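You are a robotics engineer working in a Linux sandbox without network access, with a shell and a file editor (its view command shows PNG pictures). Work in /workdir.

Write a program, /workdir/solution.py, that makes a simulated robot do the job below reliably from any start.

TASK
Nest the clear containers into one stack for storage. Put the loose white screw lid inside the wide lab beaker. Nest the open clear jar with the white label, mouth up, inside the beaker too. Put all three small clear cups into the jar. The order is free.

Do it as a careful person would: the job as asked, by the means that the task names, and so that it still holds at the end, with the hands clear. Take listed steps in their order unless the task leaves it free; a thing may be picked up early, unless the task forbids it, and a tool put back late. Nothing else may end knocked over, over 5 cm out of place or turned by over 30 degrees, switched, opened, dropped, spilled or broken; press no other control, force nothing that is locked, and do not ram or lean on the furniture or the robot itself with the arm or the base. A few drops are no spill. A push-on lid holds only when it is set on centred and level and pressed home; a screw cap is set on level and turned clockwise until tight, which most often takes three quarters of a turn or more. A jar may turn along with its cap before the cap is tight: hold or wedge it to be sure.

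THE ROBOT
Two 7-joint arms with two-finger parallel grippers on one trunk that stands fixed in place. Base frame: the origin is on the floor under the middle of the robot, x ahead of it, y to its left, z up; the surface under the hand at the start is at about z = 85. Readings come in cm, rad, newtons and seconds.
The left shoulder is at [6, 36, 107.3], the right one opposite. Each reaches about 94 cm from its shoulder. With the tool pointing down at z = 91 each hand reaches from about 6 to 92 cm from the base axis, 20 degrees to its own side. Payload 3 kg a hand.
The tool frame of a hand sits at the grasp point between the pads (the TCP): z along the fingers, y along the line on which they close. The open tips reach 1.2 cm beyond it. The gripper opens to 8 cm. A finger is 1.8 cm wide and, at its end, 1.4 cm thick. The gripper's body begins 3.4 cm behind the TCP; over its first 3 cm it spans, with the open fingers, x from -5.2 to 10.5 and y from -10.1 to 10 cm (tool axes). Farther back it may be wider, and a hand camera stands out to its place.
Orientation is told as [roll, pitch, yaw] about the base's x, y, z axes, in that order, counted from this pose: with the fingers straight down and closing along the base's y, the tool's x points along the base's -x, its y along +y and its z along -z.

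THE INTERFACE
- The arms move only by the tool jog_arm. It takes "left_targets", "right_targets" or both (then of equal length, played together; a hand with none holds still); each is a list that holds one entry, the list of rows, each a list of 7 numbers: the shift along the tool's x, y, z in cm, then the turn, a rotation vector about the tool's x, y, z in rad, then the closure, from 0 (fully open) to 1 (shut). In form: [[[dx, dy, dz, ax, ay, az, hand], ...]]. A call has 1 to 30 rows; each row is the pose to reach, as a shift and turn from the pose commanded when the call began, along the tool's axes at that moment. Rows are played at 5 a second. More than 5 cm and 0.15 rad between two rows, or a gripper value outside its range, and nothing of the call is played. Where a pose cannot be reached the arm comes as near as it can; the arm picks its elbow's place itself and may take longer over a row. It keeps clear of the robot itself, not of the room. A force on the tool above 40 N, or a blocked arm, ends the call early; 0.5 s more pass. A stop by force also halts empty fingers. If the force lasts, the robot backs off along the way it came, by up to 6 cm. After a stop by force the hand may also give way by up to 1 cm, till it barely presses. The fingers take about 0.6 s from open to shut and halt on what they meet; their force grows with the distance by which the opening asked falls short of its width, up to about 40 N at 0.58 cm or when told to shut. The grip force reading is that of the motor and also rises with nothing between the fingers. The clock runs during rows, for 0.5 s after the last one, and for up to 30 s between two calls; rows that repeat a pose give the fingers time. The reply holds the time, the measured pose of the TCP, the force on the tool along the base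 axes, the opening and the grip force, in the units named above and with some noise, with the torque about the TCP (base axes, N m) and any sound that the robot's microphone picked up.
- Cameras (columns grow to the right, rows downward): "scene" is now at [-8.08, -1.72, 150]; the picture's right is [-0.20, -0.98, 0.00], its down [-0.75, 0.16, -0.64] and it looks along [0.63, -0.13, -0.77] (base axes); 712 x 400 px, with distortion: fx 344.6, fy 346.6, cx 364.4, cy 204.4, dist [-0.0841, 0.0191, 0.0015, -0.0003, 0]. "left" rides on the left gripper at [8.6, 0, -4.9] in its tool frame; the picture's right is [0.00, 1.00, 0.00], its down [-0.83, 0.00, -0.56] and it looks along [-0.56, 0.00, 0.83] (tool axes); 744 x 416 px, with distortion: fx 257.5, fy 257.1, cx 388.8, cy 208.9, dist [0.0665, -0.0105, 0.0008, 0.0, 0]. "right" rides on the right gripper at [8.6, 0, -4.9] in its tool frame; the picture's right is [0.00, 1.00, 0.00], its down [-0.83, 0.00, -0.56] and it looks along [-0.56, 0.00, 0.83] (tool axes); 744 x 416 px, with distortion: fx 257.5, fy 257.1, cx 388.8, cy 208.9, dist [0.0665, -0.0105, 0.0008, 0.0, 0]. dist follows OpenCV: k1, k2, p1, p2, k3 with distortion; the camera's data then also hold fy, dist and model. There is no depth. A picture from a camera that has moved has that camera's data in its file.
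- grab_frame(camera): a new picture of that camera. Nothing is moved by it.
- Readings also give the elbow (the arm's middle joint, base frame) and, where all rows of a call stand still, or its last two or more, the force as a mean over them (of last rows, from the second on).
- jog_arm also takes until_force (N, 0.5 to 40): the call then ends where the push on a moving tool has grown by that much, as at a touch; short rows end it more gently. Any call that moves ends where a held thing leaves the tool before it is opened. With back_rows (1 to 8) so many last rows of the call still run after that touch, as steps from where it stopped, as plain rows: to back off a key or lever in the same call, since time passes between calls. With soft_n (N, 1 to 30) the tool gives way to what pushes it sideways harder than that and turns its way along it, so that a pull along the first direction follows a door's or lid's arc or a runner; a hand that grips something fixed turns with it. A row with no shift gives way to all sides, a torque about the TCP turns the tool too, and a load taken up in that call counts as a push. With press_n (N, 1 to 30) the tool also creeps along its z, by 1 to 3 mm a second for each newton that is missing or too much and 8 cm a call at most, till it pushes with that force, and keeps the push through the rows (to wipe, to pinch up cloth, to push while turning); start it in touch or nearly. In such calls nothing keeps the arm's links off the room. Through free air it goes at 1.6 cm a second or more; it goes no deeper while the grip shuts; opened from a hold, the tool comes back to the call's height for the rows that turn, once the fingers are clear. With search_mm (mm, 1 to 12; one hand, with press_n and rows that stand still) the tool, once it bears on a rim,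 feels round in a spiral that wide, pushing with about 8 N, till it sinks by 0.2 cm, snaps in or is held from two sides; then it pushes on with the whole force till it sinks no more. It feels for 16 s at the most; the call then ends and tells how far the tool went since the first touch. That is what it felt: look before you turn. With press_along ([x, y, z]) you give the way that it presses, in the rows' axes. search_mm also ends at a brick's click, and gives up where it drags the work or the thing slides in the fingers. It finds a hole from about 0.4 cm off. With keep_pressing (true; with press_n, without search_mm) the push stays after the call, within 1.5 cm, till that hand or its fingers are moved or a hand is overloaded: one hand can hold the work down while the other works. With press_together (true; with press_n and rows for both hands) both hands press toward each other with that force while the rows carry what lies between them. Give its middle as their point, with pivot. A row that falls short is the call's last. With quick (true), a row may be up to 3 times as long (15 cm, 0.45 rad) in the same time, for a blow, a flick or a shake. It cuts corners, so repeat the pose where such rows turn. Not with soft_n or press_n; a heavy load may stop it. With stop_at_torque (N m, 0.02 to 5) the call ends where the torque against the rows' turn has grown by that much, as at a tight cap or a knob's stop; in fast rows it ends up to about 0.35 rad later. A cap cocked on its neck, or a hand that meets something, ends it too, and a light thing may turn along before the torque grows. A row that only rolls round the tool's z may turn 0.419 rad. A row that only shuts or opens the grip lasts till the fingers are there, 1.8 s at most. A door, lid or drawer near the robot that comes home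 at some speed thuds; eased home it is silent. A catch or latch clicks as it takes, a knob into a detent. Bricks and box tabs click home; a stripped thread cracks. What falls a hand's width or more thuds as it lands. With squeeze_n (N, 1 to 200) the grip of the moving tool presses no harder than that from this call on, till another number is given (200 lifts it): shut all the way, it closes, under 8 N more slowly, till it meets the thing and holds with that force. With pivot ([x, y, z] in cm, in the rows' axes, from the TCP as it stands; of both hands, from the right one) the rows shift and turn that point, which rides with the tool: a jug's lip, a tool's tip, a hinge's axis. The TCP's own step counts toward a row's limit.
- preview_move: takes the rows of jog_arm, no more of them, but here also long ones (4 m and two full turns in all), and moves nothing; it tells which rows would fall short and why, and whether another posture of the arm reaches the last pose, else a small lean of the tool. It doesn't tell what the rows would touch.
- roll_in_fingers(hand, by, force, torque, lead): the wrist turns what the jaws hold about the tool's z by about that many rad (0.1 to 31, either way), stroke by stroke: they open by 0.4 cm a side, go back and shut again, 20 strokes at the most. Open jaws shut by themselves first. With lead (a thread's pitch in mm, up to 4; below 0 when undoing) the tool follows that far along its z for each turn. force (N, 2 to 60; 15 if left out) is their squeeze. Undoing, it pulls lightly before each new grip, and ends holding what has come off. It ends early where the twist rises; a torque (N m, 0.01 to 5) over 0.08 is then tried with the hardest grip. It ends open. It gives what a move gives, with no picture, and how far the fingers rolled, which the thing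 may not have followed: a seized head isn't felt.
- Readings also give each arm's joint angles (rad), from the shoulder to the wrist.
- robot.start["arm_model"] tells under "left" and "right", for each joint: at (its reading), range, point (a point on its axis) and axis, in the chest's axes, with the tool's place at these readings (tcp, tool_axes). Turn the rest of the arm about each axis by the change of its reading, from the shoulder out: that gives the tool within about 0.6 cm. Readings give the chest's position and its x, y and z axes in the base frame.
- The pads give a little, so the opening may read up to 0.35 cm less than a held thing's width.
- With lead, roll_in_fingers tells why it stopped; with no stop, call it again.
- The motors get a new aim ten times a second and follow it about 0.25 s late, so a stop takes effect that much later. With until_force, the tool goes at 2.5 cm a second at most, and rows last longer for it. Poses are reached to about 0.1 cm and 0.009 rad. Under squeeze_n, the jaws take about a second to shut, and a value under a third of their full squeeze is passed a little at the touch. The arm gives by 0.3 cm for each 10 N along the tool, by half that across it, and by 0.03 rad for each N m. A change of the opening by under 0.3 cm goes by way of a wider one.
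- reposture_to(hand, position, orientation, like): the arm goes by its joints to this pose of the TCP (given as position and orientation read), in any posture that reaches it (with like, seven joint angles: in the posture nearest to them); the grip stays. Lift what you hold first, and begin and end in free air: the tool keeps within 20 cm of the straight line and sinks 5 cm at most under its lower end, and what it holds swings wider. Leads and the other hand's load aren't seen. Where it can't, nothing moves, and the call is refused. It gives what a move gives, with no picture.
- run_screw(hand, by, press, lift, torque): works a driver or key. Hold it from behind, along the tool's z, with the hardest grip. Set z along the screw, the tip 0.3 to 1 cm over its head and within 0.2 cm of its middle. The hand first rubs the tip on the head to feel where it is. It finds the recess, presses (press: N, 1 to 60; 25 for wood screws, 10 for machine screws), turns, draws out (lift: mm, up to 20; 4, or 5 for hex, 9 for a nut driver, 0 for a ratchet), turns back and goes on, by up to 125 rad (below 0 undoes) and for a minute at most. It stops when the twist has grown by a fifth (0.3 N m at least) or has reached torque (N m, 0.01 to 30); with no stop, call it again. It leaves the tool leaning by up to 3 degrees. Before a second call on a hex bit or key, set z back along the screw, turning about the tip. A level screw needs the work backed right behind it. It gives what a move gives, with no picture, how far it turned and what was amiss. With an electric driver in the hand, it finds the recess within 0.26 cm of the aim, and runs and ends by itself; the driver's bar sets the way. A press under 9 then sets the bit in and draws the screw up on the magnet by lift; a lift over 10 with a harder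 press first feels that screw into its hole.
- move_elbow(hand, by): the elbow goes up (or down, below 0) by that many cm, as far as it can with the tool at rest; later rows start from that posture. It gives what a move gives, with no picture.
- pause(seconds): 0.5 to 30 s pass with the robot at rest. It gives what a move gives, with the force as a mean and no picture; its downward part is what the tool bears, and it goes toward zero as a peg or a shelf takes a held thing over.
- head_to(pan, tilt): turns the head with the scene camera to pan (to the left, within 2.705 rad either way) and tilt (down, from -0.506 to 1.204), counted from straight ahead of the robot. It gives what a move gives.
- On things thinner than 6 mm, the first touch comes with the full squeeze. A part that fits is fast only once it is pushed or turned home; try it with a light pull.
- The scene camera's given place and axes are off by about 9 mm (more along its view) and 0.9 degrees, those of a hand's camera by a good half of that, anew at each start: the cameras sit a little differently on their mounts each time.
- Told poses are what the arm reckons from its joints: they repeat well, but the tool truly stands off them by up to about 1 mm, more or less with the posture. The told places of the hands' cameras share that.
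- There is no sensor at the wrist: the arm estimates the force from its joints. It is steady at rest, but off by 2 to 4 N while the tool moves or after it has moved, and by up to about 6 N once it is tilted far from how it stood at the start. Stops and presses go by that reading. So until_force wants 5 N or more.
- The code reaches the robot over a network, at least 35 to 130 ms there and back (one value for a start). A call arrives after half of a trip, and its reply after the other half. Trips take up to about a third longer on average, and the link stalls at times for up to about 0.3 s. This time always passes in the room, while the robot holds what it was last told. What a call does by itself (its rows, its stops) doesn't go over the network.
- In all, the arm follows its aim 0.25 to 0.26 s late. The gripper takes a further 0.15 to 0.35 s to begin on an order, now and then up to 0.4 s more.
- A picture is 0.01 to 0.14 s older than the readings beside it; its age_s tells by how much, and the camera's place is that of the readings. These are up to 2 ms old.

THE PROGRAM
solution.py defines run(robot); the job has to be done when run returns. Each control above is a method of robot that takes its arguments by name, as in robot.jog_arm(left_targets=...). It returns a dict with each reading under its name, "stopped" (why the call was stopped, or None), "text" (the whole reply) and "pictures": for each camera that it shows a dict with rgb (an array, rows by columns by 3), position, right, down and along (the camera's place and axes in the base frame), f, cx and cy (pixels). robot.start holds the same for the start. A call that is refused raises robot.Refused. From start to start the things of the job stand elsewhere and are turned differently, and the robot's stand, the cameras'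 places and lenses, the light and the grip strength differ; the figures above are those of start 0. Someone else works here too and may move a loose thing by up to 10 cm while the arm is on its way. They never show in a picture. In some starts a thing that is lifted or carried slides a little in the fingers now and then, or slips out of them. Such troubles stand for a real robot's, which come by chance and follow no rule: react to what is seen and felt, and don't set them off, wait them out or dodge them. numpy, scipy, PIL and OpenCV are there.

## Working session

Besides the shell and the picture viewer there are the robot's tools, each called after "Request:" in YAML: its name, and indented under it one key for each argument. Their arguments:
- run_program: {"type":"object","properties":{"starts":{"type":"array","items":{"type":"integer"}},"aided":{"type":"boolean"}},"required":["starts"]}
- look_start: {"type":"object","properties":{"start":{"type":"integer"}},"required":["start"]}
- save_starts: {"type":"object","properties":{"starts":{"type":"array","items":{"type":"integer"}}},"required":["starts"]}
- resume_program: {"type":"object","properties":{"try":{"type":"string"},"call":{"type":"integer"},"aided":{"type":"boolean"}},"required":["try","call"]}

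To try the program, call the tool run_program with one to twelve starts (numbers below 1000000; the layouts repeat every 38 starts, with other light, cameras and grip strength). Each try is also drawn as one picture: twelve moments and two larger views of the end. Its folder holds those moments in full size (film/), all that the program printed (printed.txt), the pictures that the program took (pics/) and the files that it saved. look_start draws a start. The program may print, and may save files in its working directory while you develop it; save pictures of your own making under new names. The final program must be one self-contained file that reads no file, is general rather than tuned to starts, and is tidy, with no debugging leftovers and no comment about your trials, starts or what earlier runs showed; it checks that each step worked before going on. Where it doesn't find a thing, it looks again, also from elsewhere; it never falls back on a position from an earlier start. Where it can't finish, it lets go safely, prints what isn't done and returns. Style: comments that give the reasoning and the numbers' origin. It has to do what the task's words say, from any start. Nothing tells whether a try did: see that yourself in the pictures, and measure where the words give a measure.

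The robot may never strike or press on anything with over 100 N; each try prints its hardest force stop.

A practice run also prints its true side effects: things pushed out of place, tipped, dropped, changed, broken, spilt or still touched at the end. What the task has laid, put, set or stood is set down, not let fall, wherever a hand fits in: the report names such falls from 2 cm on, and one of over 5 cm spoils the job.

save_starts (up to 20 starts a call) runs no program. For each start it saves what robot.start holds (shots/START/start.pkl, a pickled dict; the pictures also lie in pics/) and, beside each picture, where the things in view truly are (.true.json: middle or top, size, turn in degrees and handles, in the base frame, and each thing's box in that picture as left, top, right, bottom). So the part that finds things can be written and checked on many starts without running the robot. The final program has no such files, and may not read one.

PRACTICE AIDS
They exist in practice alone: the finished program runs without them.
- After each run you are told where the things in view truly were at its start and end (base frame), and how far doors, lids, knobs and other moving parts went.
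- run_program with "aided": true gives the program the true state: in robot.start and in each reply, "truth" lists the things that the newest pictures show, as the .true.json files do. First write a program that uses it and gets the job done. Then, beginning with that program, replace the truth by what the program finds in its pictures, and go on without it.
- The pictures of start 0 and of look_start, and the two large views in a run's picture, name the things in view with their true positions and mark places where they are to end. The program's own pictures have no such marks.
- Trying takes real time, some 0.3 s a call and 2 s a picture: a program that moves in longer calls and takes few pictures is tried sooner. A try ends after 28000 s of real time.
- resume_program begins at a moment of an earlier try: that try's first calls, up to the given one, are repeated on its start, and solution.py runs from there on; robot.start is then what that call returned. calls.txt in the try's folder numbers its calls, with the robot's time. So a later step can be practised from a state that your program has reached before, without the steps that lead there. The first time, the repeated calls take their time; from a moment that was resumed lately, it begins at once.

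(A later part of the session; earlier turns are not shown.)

Request:
run_program:
  starts: [0,2,3,4,5,7,9,10]
  aided: true

```text
start 0: the program ran to its end; ended at 980 s after 633 calls; force stops 0; side effects: none; picture: runs/073_start0/film.png
truly, at the start (base frame, cm): lid middle [66.0, -8.0, 85.7], turned -90.0 degrees; lab beaker middle [64.4, 3.3, 89.7], turned 13.0 degrees; nozzle tip jar middle [63.0, 15.6, 89.4], turned -175.0 degrees; purge cup middle [70.9, 13.1, 87.0], turned -77.0 degrees; purge cup middle [72.5, -24.1, 87.0], turned 103.0 degrees; purge cup middle [72.9, -13.2, 87.0], turned 37.0 degrees; lid middle [91.0, -12.0, 97.3], turned -90.0 degrees; sponge middle [81.0, -26.0, 86.6]; nozzle tip middle [79.0, 23.0, 86.5], turned -90.0 degrees; nozzle tip middle [79.0, 19.5, 86.5], turned -90.0 degrees; lab balance tare button middle [89.4, 26.0, 91.1], slid to -0.0 (shut 0.0, open 0.2); alcohol bottle middle [91.0, -12.0, 91.4], turned -90.0 degrees; pre-inked stamp middle [79.5, 47.0, 88.7], turned -85.0 degrees; nozzle tip middle [79.0, 16.0, 86.5], turned -90.0 degrees; lot card middle [72.0, 50.0, 85.0], turned -86.0 degrees; nozzle tip middle [79.0, 12.5, 86.5], turned -90.0 degrees
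truly, at the end (base frame, cm): lid middle [64.5, 3.4, 86.1], turned -54.0 degrees; lab beaker middle [64.4, 3.4, 89.7], turned 13.0 degrees; nozzle tip jar middle [64.5, 3.5, 91.3], turned 105.0 degrees; purge cup middle [64.5, 3.5, 92.0], turned -17.0 degrees; purge cup middle [64.5, 3.5, 94.7], turned -18.0 degrees; purge cup middle [64.5, 3.5, 89.3], turned -49.0 degrees
truly, parts that move: lab balance tare button slides from 0 (shut) to 2 (open) mm: -0 at the start, -0 to -0 on the way, -0 at the end; degreaser spray bottle trigger turns from 0 (shut) to 20 (open) degrees: -0 at the start, -0 to -0 on the way, -0 at the end; white print button slides from 0 (shut) to 4 (open) mm: -0 at the start, -0 to -0 on the way, -0 at the end; lab balance side door slides from 0 (shut) to 108 (open) mm: 0 at the start, 0 to 0 on the way, 0 at the end; printer power switch turns from 0 (shut) to 90 (open) degrees: 90 at the start, 90 to 90 on the way, 90 at the end
stock l(66,-8)e-3+1+5s78 b(65,3)e+16+9+5s69 j(63,16)e-5-2+0s74 c(72,-24)e-1-4+0s84 c(73,-13)e-1-1+0s83 c(71,13)e-3+1+0s74
 103 lid l t0 ;Looking again: the lid is not to be seen
stock l(64,3)e-2-3+5s61 b(65,3)e+16+9+5s69 j(63,16)e-5-0+0s72 c(73,-13)e-1-1+0s84 c(72,-24)e-1-8+0s82 c(71,13)e-1+3+0s77
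 184 cup l t17 ; 228 jar r t0 yaw+0; 274 cup r t0 ; 334 cup r t0 yaw+0; mouth j(65,-18)e-12+12+0; seat 87.6; mouth j(65,-19)e-4+16+4; 412 cup r t0 yaw+0; mouth j(65,-18)e-8+10-2; neck 87.4 91.1; seat 87.4 90.1; mouth j(65,-18)e-6+10-2; 518 cup r t0 yaw-0; seat 87.4 90.1 92.7; 570 jar r t0 ;stock b(65,3)e+16-1+5s66 j(64,3)e-2-0+0s52
Done.

start 2: the program ran to its end; ended at 789 s after 499 calls; force stops 0; side effects: none; picture: runs/073_start2/film.png
truly, at the start (base frame, cm): lid middle [61.0, -8.0, 85.7], turned -90.0 degrees; lab beaker middle [62.7, 3.9, 89.7], turned 111.0 degrees; nozzle tip jar middle [66.7, 14.3, 89.4], turned 166.0 degrees; purge cup middle [73.6, 0.9, 87.0], turned 21.0 degrees; purge cup middle [66.3, -22.5, 87.0], turned -150.0 degrees; purge cup middle [60.9, -38.8, 87.0], turned 138.0 degrees; nozzle tip middle [74.0, 19.5, 86.5], turned -90.0 degrees; nozzle tip middle [74.0, 23.0, 86.5], turned -90.0 degrees; nozzle tip middle [74.0, 16.0, 86.5], turned -90.0 degrees; nozzle tip middle [74.0, 12.5, 86.5], turned -90.0 degrees; lab balance tare button middle [84.4, 26.0, 91.1], slid to -0.0 (shut 0.0, open 0.2); lab balance side door middle [96.3, 21.8, 104.2], slid to 0.0 (shut 0.0, open 10.8)
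truly, at the end (base frame, cm): lid middle [62.6, 4.1, 86.1], turned -121.0 degrees; lab beaker middle [62.7, 3.9, 89.7], turned 111.0 degrees; nozzle tip jar middle [62.7, 4.1, 91.3], turned -75.0 degrees; purge cup middle [62.7, 4.0, 94.7], turned -127.0 degrees; purge cup middle [62.7, 4.0, 92.0], turned 91.0 degrees; purge cup middle [62.7, 4.0, 89.3], turned 167.0 degrees; lot card middle [67.0, 50.0, 85.0], turned -86.0 degrees; pre-inked stamp middle [74.5, 47.0, 88.7], turned -85.0 degrees
truly, parts that move: lab balance tare button slides from 0 (shut) to 2 (open) mm: -0 at the start, -0 to -0 on the way, -0 at the end; lab balance side door slides from 0 (shut) to 108 (open) mm: 0 at the start, 0 to 0 on the way, 0 at the end; white print button slides from 0 (shut) to 4 (open) mm: -0 at the start, -0 to -0 on the way, -0 at the end; printer power switch turns from 0 (shut) to 90 (open) degrees: 90 at the start, 90 to 90 on the way, 90 at the end; degreaser spray bottle trigger turns from 0 (shut) to 20 (open) degrees: -0 at the start, -0 to -0 on the way, -0 at the end
stock l(61,-8)e-4+9+5s77 b(63,4)e-11+26+5s67 j(67,14)e-6+6+0s71 c(66,-22)e-1+5+0s87 c(74,1)e-2+6+0s82 c(61,-39)e-3-3+0s52
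 106 lid l t0 ; 138 jar l t0 ; 174 jar r t0 yaw-1; 251 cup r t0 yaw-1; mouth j(59,-10)e-13+6-2; seat 87.6; 320 cup r t0 yaw-2; seat 87.6 90.3; mouth j(59,-10)e-11+4+2; 383 cup r t0 yaw+0; seat 87.4 90.1 92.7; 436 jar l t0 ;stock b(63,4)e-13+24+5s63 j(63,4)e-6+4+0s52
Done.

start 3: the program ran to its end; ended at 951 s after 614 calls; force stops 0; side effects: none; picture: runs/073_start3/film.png
truly, at the start (base frame, cm): lid middle [66.0, -8.0, 85.7], turned -90.0 degrees; lab beaker middle [65.8, 23.5, 89.7], turned -18.0 degrees; nozzle tip jar middle [66.5, 12.2, 89.4], turned -53.0 degrees; purge cup middle [74.3, -8.3, 87.0], turned -45.0 degrees; purge cup middle [77.2, 5.4, 87.0], turned 15.0 degrees; purge cup middle [70.5, -22.0, 87.0], turned -170.0 degrees; nozzle tip middle [79.0, 23.0, 86.5], turned -90.0 degrees; nozzle tip middle [79.0, 19.5, 86.5], turned -90.0 degrees; nozzle tip middle [79.0, 16.0, 86.5], turned -90.0 degrees; nozzle tip middle [79.0, 12.5, 86.5], turned -90.0 degrees; sponge middle [81.0, -26.0, 86.6]; lab balance tare button middle [89.4, 26.0, 91.1], slid to -0.0 (shut 0.0, open 0.2)
truly, at the end (base frame, cm): lab beaker middle [65.9, 23.5, 89.7], turned -18.0 degrees; nozzle tip jar middle [66.0, 23.5, 91.3], turned -135.0 degrees; purge cup middle [66.0, 23.5, 92.0], turned -166.0 degrees; purge cup middle [66.0, 23.5, 94.7], turned -129.0 degrees; purge cup middle [66.0, 23.5, 89.3], turned 113.0 degrees
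truly, parts that move: lab balance tare button slides from 0 (shut) to 2 (open) mm: -0 at the start, -0 to -0 on the way, -0 at the end; white print button slides from 0 (shut) to 4 (open) mm: -0 at the start, -0 to -0 on the way, -0 at the end; lab balance side door slides from 0 (shut) to 108 (open) mm: 0 at the start, 0 to 0 on the way, 0 at the end; printer power switch turns from 0 (shut) to 90 (open) degrees: 90 at the start, 90 to 90 on the way, 90 at the end; degreaser spray bottle trigger turns from 0 (shut) to 20 (open) degrees: -0 at the start, -0 to -0 on the way, -0 at the end
stock l(66,-8)e-5-4+5s78 b(66,23)e+21-4+5s68 j(66,12)e-3-5+0s65 c(71,-22)e+1-13+0s86 c(74,-8)e-1-7+0s85 c(77,5)e+2-8+0s77
 100 lid l t0 ; 132 cup l t0 ; 167 jar r t0 yaw+0;Looking again: the jar slipped in the fingers
stock l(66,23)e+4-1+5s61 b(66,23)e+21-4+5s65 j(67,12)e+1-9+0s61 c(70,-22)e-1-13+0s87 c(74,-8)e-1-13+0s85 c(75,0)e+7-7+0s77
 251 jar r t0 yaw+0; 328 cup r t0 yaw-0; seat 87.5; mouth j(65,-7)e+6+10+1; 399 cup r t0 yaw+0; neck 87.6 91.4; seat 87.4 90.2; 499 cup r t0 yaw+0; seat 87.4 90.1 92.7; 550 jar l t0 ;stock b(66,23)e+12-4+5s64 j(66,23)e-0-11+0s59
Done.

start 4: the program ran to its end; ended at 880 s after 561 calls; force stops 0; side effects: none; picture: runs/073_start4/film.png
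truly, at the start (base frame, cm): lid middle [66.0, -8.0, 85.7], turned -90.0 degrees; lab beaker middle [74.0, 1.4, 89.7], turned -3.0 degrees; nozzle tip jar middle [73.2, -8.7, 89.4], turned 96.0 degrees; purge cup middle [69.2, 14.0, 87.0], turned 50.0 degrees; purge cup middle [70.2, -16.8, 87.0], turned -63.0 degrees; purge cup middle [85.0, -5.0, 87.0], turned 146.0 degrees; nozzle tip middle [79.0, 23.0, 86.5], turned -90.0 degrees; nozzle tip middle [79.0, 19.5, 86.5], turned -90.0 degrees; nozzle tip middle [79.0, 16.0, 86.5], turned -90.0 degrees; nozzle tip middle [79.0, 12.5, 86.5], turned -90.0 degrees
truly, at the end (base frame, cm): lid middle [74.2, 1.3, 86.1], turned -90.0 degrees; lab beaker middle [74.0, 1.4, 89.7], turned -3.0 degrees; nozzle tip jar middle [64.6, -6.0, 89.4], turned 45.0 degrees; purge cup middle [64.6, -5.9, 90.1], turned 89.0 degrees; purge cup middle [64.6, -5.9, 87.4], turned 159.0 degrees; purge cup middle [81.0, 4.0, 87.0], turned 145.0 degrees
truly, parts that move: lab balance tare button slides from 0 (shut) to 2 (open) mm: -0 at the start, -0 to -0 on the way, -0 at the end; white print button slides from 0 (shut) to 4 (open) mm: -0 at the start, -0 to -0 on the way, -0 at the end; lab balance side door slides from 0 (shut) to 108 (open) mm: 0 at the start, 0 to 0 on the way, 0 at the end; printer power switch turns from 0 (shut) to 90 (open) degrees: 90 at the start, 90 to 90 on the way, 90 at the end; degreaser spray bottle trigger turns from 0 (shut) to 20 (open) degrees: -0 at the start, -0 to -0 on the way, -0 at the end
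stock l(66,-8)e-5+9+5s79 b(74,1)e+12+8+5s68 j(73,-9)e-7+11+0s72 c(85,-5)e-1+7+0s80 c(70,-17)e+1+3+0s80 c(69,14)e-4+12+0s78
 104 lid l t17 ; 145 cup l t0 ; 186 jar r t0 yaw+0; again r c(81,4)e-16+15+0 off10.0
 mouth j(65,-7)e+2+11+5; 275 cup r t0 yaw+0; seat 87.5; 346 cup r t0 yaw+0; mouth j(65,-6)e+0+11+8; neck 87.4 91.2; seat 87.4 90.1;Looking again: no hand can get at the cups that are left
stock l(74,1)e-6+14+5s67 b(74,1)e+11+8+5s71 j(65,-6)e-2+11+0s71 c(81,4)e-14+1+0s69
Looking again: no hand can get at the cups that are left
stock l(74,1)e-8+14+5s64 b(74,1)e+12+6+5s66 j(65,-6)e-2+13+0s70 c(81,4)e-13+5+0s70
Looking again: no hand can get at the cups that are left
stock l(74,1)e-8+16+5s62 b(74,1)e+12+8+5s69 j(65,-6)e-0+13+0s69 c(81,4)e-7+2+0s65
Looking again: no hand can get at the cups that are left
CUT rounds

start 5: the program ran to its end; ended at 762 s after 507 calls; force stops 0; side effects: none; picture: runs/073_start5/film.png
truly, at the start (base frame, cm): lid middle [66.0, -3.0, 85.7], turned -90.0 degrees; lab beaker middle [71.6, 22.4, 89.7], turned -6.0 degrees; nozzle tip jar middle [81.7, 7.3, 89.4], turned 96.0 degrees; purge cup middle [73.8, -2.3, 87.0], turned 108.0 degrees; purge cup middle [72.8, -23.4, 87.0], turned 165.0 degrees; purge cup middle [62.2, 5.0, 87.0], turned 149.0 degrees; nozzle tip middle [79.0, 24.5, 86.5], turned -90.0 degrees; nozzle tip middle [79.0, 28.0, 86.5], turned -90.0 degrees; nozzle tip middle [79.0, 21.0, 86.5], turned -90.0 degrees; nozzle tip middle [79.0, 17.5, 86.5], turned -90.0 degrees; sponge middle [81.0, -21.0, 86.6]
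truly, at the end (base frame, cm): lid middle [71.8, 22.1, 86.1], turned -90.0 degrees; lab beaker middle [71.6, 22.1, 89.7], turned -6.0 degrees; nozzle tip jar middle [71.8, 22.2, 91.3], turned 106.0 degrees; purge cup middle [71.8, 22.2, 89.3], turned 178.0 degrees; purge cup middle [71.8, 22.2, 94.8], turned 21.0 degrees; purge cup middle [71.8, 22.2, 92.0], turned 114.0 degrees
truly, parts that move: lab balance tare button slides from 0 (shut) to 2 (open) mm: -0 at the start, -0 to -0 on the way, -0 at the end; lab balance side door slides from 0 (shut) to 108 (open) mm: 0 at the start, 0 to 0 on the way, 0 at the end; white print button slides from 0 (shut) to 4 (open) mm: -0 at the start, -0 to -0 on the way, -0 at the end; printer power switch turns from 0 (shut) to 90 (open) degrees: 90 at the start, 90 to 90 on the way, 90 at the end; degreaser spray bottle trigger turns from 0 (shut) to 20 (open) degrees: -0 at the start, -0 to -0 on the way, -0 at the end
stock l(66,-3)e-1+2+5s78 b(72,22)e+16-3+5s67 j(82,7)e-6-3+0s75 c(73,-23)e+4-6+0s84 c(74,-2)e+5-3+0s81 c(62,5)e+1-0+0s53
 104 lid l t0 ; 137 jar l t10 ; 177 jar r t0 yaw+2; 256 cup r t0 yaw-0; seat 87.5; 324 cup r t0 yaw-1; seat 87.5 90.2; 388 cup r t0 yaw+5; seat 87.4 90.1 92.8; 441 jar l t10 ;stock b(72,22)e+16-7+5s63 j(72,22)e-4+1+0s56
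Done.

start 7: the program ran to its end; ended at 933 s after 597 calls; force stops 0; side effects: none; picture: runs/073_start7/film.png
truly, at the start (base frame, cm): lid middle [61.0, -8.0, 85.7], turned -90.0 degrees; lab beaker middle [75.1, -7.4, 89.7], turned 47.0 degrees; nozzle tip jar middle [66.2, 11.4, 89.4], turned 72.0 degrees; purge cup middle [57.7, 6.5, 87.0], turned -172.0 degrees; purge cup middle [62.6, -29.9, 87.0], turned -44.0 degrees; purge cup middle [78.7, -35.0, 87.0], turned 70.0 degrees; sponge middle [76.0, -26.0, 86.6]; degreaser spray bottle trigger middle [93.0, -34.9, 103.0], turned to -0.0 degrees (shut 0.0, open 20.0); lid middle [86.0, -12.0, 97.3], turned -90.0 degrees; degreaser spray bottle middle [92.0, -32.0, 96.2], turned 110.0 degrees
truly, at the end (base frame, cm): lid middle [75.1, -7.3, 86.1], turned -90.0 degrees; lab beaker middle [75.1, -7.4, 89.7], turned 47.0 degrees; nozzle tip jar middle [75.2, -7.3, 91.3], turned 75.0 degrees; purge cup middle [75.3, -7.3, 94.7], turned -18.0 degrees; purge cup middle [75.3, -7.3, 92.0], turned -128.0 degrees; purge cup middle [75.3, -7.3, 89.3], turned 3.0 degrees; lot card middle [67.0, 50.0, 85.0], turned -86.0 degrees; pre-inked stamp middle [74.5, 47.0, 88.7], turned -85.0 degrees
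truly, parts that move: degreaser spray bottle trigger turns from 0 (shut) to 20 (open) degrees: -0 at the start, -0 to -0 on the way, -0 at the end; lab balance tare button slides from 0 (shut) to 2 (open) mm: -0 at the start, -0 to -0 on the way, -0 at the end; lab balance side door slides from 0 (shut) to 108 (open) mm: 0 at the start, 0 to 0 on the way, 0 at the end; white print button slides from 0 (shut) to 4 (open) mm: -0 at the start, -0 to -0 on the way, -0 at the end; printer power switch turns from 0 (shut) to 90 (open) degrees: 90 at the start, 90 to 90 on the way, 90 at the end
stock l(61,-8)e+6+9+5s80 b(75,-7)e+13+18+5s69 j(66,11)e+3+9+0s73 c(63,-30)e+7+1+0s86 c(58,7)e+11+14+0s65 c(79,-35)e+12+4+0s58
 103 lid r t0 ;Looking again: the lid is not to be seen
stock l(75,-7)e-1+11+5s59 b(75,-7)e+13+20+5s67 j(66,11)e+1+9+0s73 c(63,-30)e+9+2+0s85 c(58,7)e+11+12+0s67 c(79,-35)e+10-2+0s56
 185 cup r t0 ; 224 jar r t0 yaw+0; 304 cup r t0 yaw-2; seat 87.5; 375 cup r t0 yaw-2; neck 87.4 91.2; seat 87.6 90.3; 479 cup r t0 yaw+2; seat 87.4 90.1 92.7; 533 jar r t0 ;stock b(75,-7)e+13+18+5s67 j(75,-7)e+2+13+0s54
Done.

start 9: the program ran to its end; ended at 1082 s after 722 calls; force stops 0; side effects: none; picture: runs/073_start9/film.png
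truly, at the start (base frame, cm): lid middle [66.0, 2.0, 85.7], turned -90.0 degrees; lab beaker middle [75.3, 13.7, 89.7], turned -9.0 degrees; nozzle tip jar middle [77.2, 1.7, 89.4], turned 69.0 degrees; purge cup middle [67.7, 22.4, 87.0], turned -119.0 degrees; purge cup middle [84.9, -29.2, 87.0], turned 141.0 degrees; purge cup middle [73.3, -20.4, 87.0], turned -92.0 degrees; sponge middle [81.0, -16.0, 86.6]; nozzle tip middle [79.0, 22.5, 86.5], turned -90.0 degrees; degreaser spray bottle trigger middle [98.0, -24.9, 103.0], turned to -0.0 degrees (shut 0.0, open 20.0); nozzle tip middle [79.0, 26.0, 86.5], turned -90.0 degrees; nozzle tip middle [79.0, 29.5, 86.5], turned -90.0 degrees; nozzle tip middle [79.0, 33.0, 86.5], turned -90.0 degrees; lid middle [91.0, -2.0, 97.3], turned -90.0 degrees
truly, at the end (base frame, cm): lid middle [75.5, 13.8, 86.1], turned -90.0 degrees; lab beaker middle [75.3, 13.7, 89.7], turned -9.0 degrees; nozzle tip jar middle [75.5, 13.7, 91.3], turned 75.0 degrees; purge cup middle [75.5, 13.7, 94.7], turned -91.0 degrees; purge cup middle [75.5, 13.7, 89.3], turned 88.0 degrees; purge cup middle [75.5, 13.7, 92.0], turned 91.0 degrees
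truly, parts that move: degreaser spray bottle trigger turns from 0 (shut) to 20 (open) degrees: -0 at the start, -0 to -0 on the way, -0 at the end; lab balance tare button slides from 0 (shut) to 2 (open) mm: -0 at the start, -0 to -0 on the way, -0 at the end; lab balance side door slides from 0 (shut) to 108 (open) mm: 0 at the start, 0 to 0 on the way, 0 at the end; white print button slides from 0 (shut) to 4 (open) mm: -0 at the start, -0 to -0 on the way, -0 at the end; printer power switch turns from 0 (shut) to 90 (open) degrees: 90 at the start, 90 to 90 on the way, 90 at the end
 insp(85,-29)s50 c(85,-29)e-2+1+0 s70 az1.0 h0 T0
stock l(66,2)e-5+8+5s79 b(75,14)e+12+4+5s60 j(77,2)e-9+6+0s73 c(73,-20)e+1-1+0s85 c(68,23)e-4+12+0s76 c(85,-29)e-2+1+0s70
 130 lid l t0 ; 163 cup l t0 ; 195 cup r t10 ; again l j(72,-4)e-13+10+0 off7.5
 244 jar l t0 ; 280 jar r t0 yaw+0; 360 cup r t0 yaw-0; seat 87.6; 432 cup r t0 yaw-0; neck 87.4 91.2; seat 87.4 90.1; 536 cup r t0 yaw-2; seat 87.4 90.1 92.7; 589 jar l t0 ;Looking again: the left hand stopped: stopped in row 4 (left hand): the held thing left the tool; the commanded pose is now the measured one
stock l(75,14)e-3+7+5s64 b(75,14)e+14+4+5s59 j(65,-6)e-3+9+0s56
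 659 jar l t0 ;stock b(75,14)e+14+4+5s55 j(75,14)e-5+7+0s62
Done.

start 10: the program ran to its end; ended at 885 s after 555 calls; force stops 0; side effects: none; picture: runs/073_start10/film.png
truly, at the start (base frame, cm): lid middle [61.0, 2.0, 85.7], turned -90.0 degrees; lab beaker middle [67.6, 31.6, 89.7], turned 1.0 degrees; nozzle tip jar middle [70.2, 12.1, 89.4], turned 141.0 degrees; purge cup middle [74.9, 3.8, 87.0], turned -130.0 degrees; purge cup middle [79.2, -25.3, 87.0], turned -128.0 degrees; purge cup middle [57.2, -17.7, 87.0], turned -165.0 degrees; nozzle tip middle [74.0, 26.0, 86.5], turned -90.0 degrees; nozzle tip middle [74.0, 22.5, 86.5], turned -90.0 degrees; nozzle tip middle [74.0, 29.5, 86.5], turned -90.0 degrees; nozzle tip middle [74.0, 33.0, 86.5], turned -90.0 degrees; sponge middle [76.0, -16.0, 86.6]; lab balance tare button middle [84.5, 36.0, 91.1], slid to -0.0 (shut 0.0, open 0.2)
truly, at the end (base frame, cm): lab beaker middle [67.6, 31.6, 89.7], turned 1.0 degrees; nozzle tip jar middle [67.8, 31.5, 91.3], turned 135.0 degrees; purge cup middle [67.9, 31.5, 92.0], turned 127.0 degrees; purge cup middle [67.9, 31.5, 89.3], turned -151.0 degrees; purge cup middle [67.8, 31.5, 94.7], turned 125.0 degrees
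truly, parts that move: lab balance tare button slides from 0 (shut) to 2 (open) mm: -0 at the start, -0 to -0 on the way, -0 at the end; lab balance side door slides from 0 (shut) to 108 (open) mm: 0 at the start, 0 to 0 on the way, 0 at the end; white print button slides from 0 (shut) to 4 (open) mm: -0 at the start, -0 to -0 on the way, -0 at the end; printer power switch turns from 0 (shut) to 90 (open) degrees: 90 at the start, 90 to 90 on the way, 90 at the end; degreaser spray bottle trigger turns from 0 (shut) to 20 (open) degrees: -0 at the start, -0 to -0 on the way, -0 at the end
stock l(61,2)e-4-11+5s78 b(68,31)e+17-16+5s72 j(70,12)e-7-14+0s74 c(75,4)e-1-11+0s79 c(79,-26)e-2-23+0s64 c(57,-18)e-8-14+0s55
 103 lid l t0 ; 137 cup l t0 ; 164 cup r t0 ; 193 jar l t0 ; 233 jar r t0 yaw+1; 312 cup r t0 yaw-1; seat 87.6; 379 cup r t0 yaw+0; seat 87.5 90.5; 441 cup r t0 yaw-4; seat 87.4 90.1 92.6; 492 jar l t0 ;stock b(68,31)e+13-18+5s73 j(68,31)e-4-14+0s59
Done.
```

```bash
cd /workdir; ls; ls dev; wc -l src/*.py; ls runs | tail -20
```

```text
dev
pics
runs
shots
solution.py
src
start0
tools_list.py
v
aid.py
base.py
base2.py
build.py
cam.py
clean_v1.py
e1.py
e10.py
e11.py
e12.py
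e13.py
e14.py
e15.py
e16.py
e17.py
e18.py
e19.py
e2.py
e20.py
e21.py
e22.py
e23.py
e24.py
e25.py
e26.py
e27.py
e28.py
e29.py
e3.py
e30.py
e31.py
e32.py
e33.py
e34.py
e35.py
e36.py
e37.py
e38.py
e39.py
e4.py
e40.py
e41.py
e5.py
e6.py
e7.py
e8.py
e9.py
hooks.py
kin.py
lay.py
lean.py
lean2.py
mont.py
off.py
offjob.py
p1.py
p2.py
p3.py
shim.py
src_v1
st.py
sub.py
t1.py
t10.py
t11.py
t12.py
t13.py
t14.py
t15.py
t16.py
t17.py
t18.py
t19.py
t2.py
t3.py
t4.py
t5.py
t6.py
t7.py
t8.py
t9.py
two.py
x1.py
xb.py
xbase.py
y1.py
y10.py
y11.py
y2.py
y3.py
y4.py
y5.py
y6.py
y7.py
y8.py
y9.py
   72 src/a_head.py
   84 src/b_view.py
  209 src/c_things.py
   99 src/d_bench.py
  154 src/e_arm.py
  128 src/f_plan.py
  637 src/g_job.py
 1383 total
068_start6
069_start19
070_start1
070_start15
070_start19
070_start26
070_start6
070_start8
071_start19
072_start15
072_start26
072_start8
073_start0
073_start10
073_start2
073_start3
073_start4
073_start5
073_start7
073_start9
```

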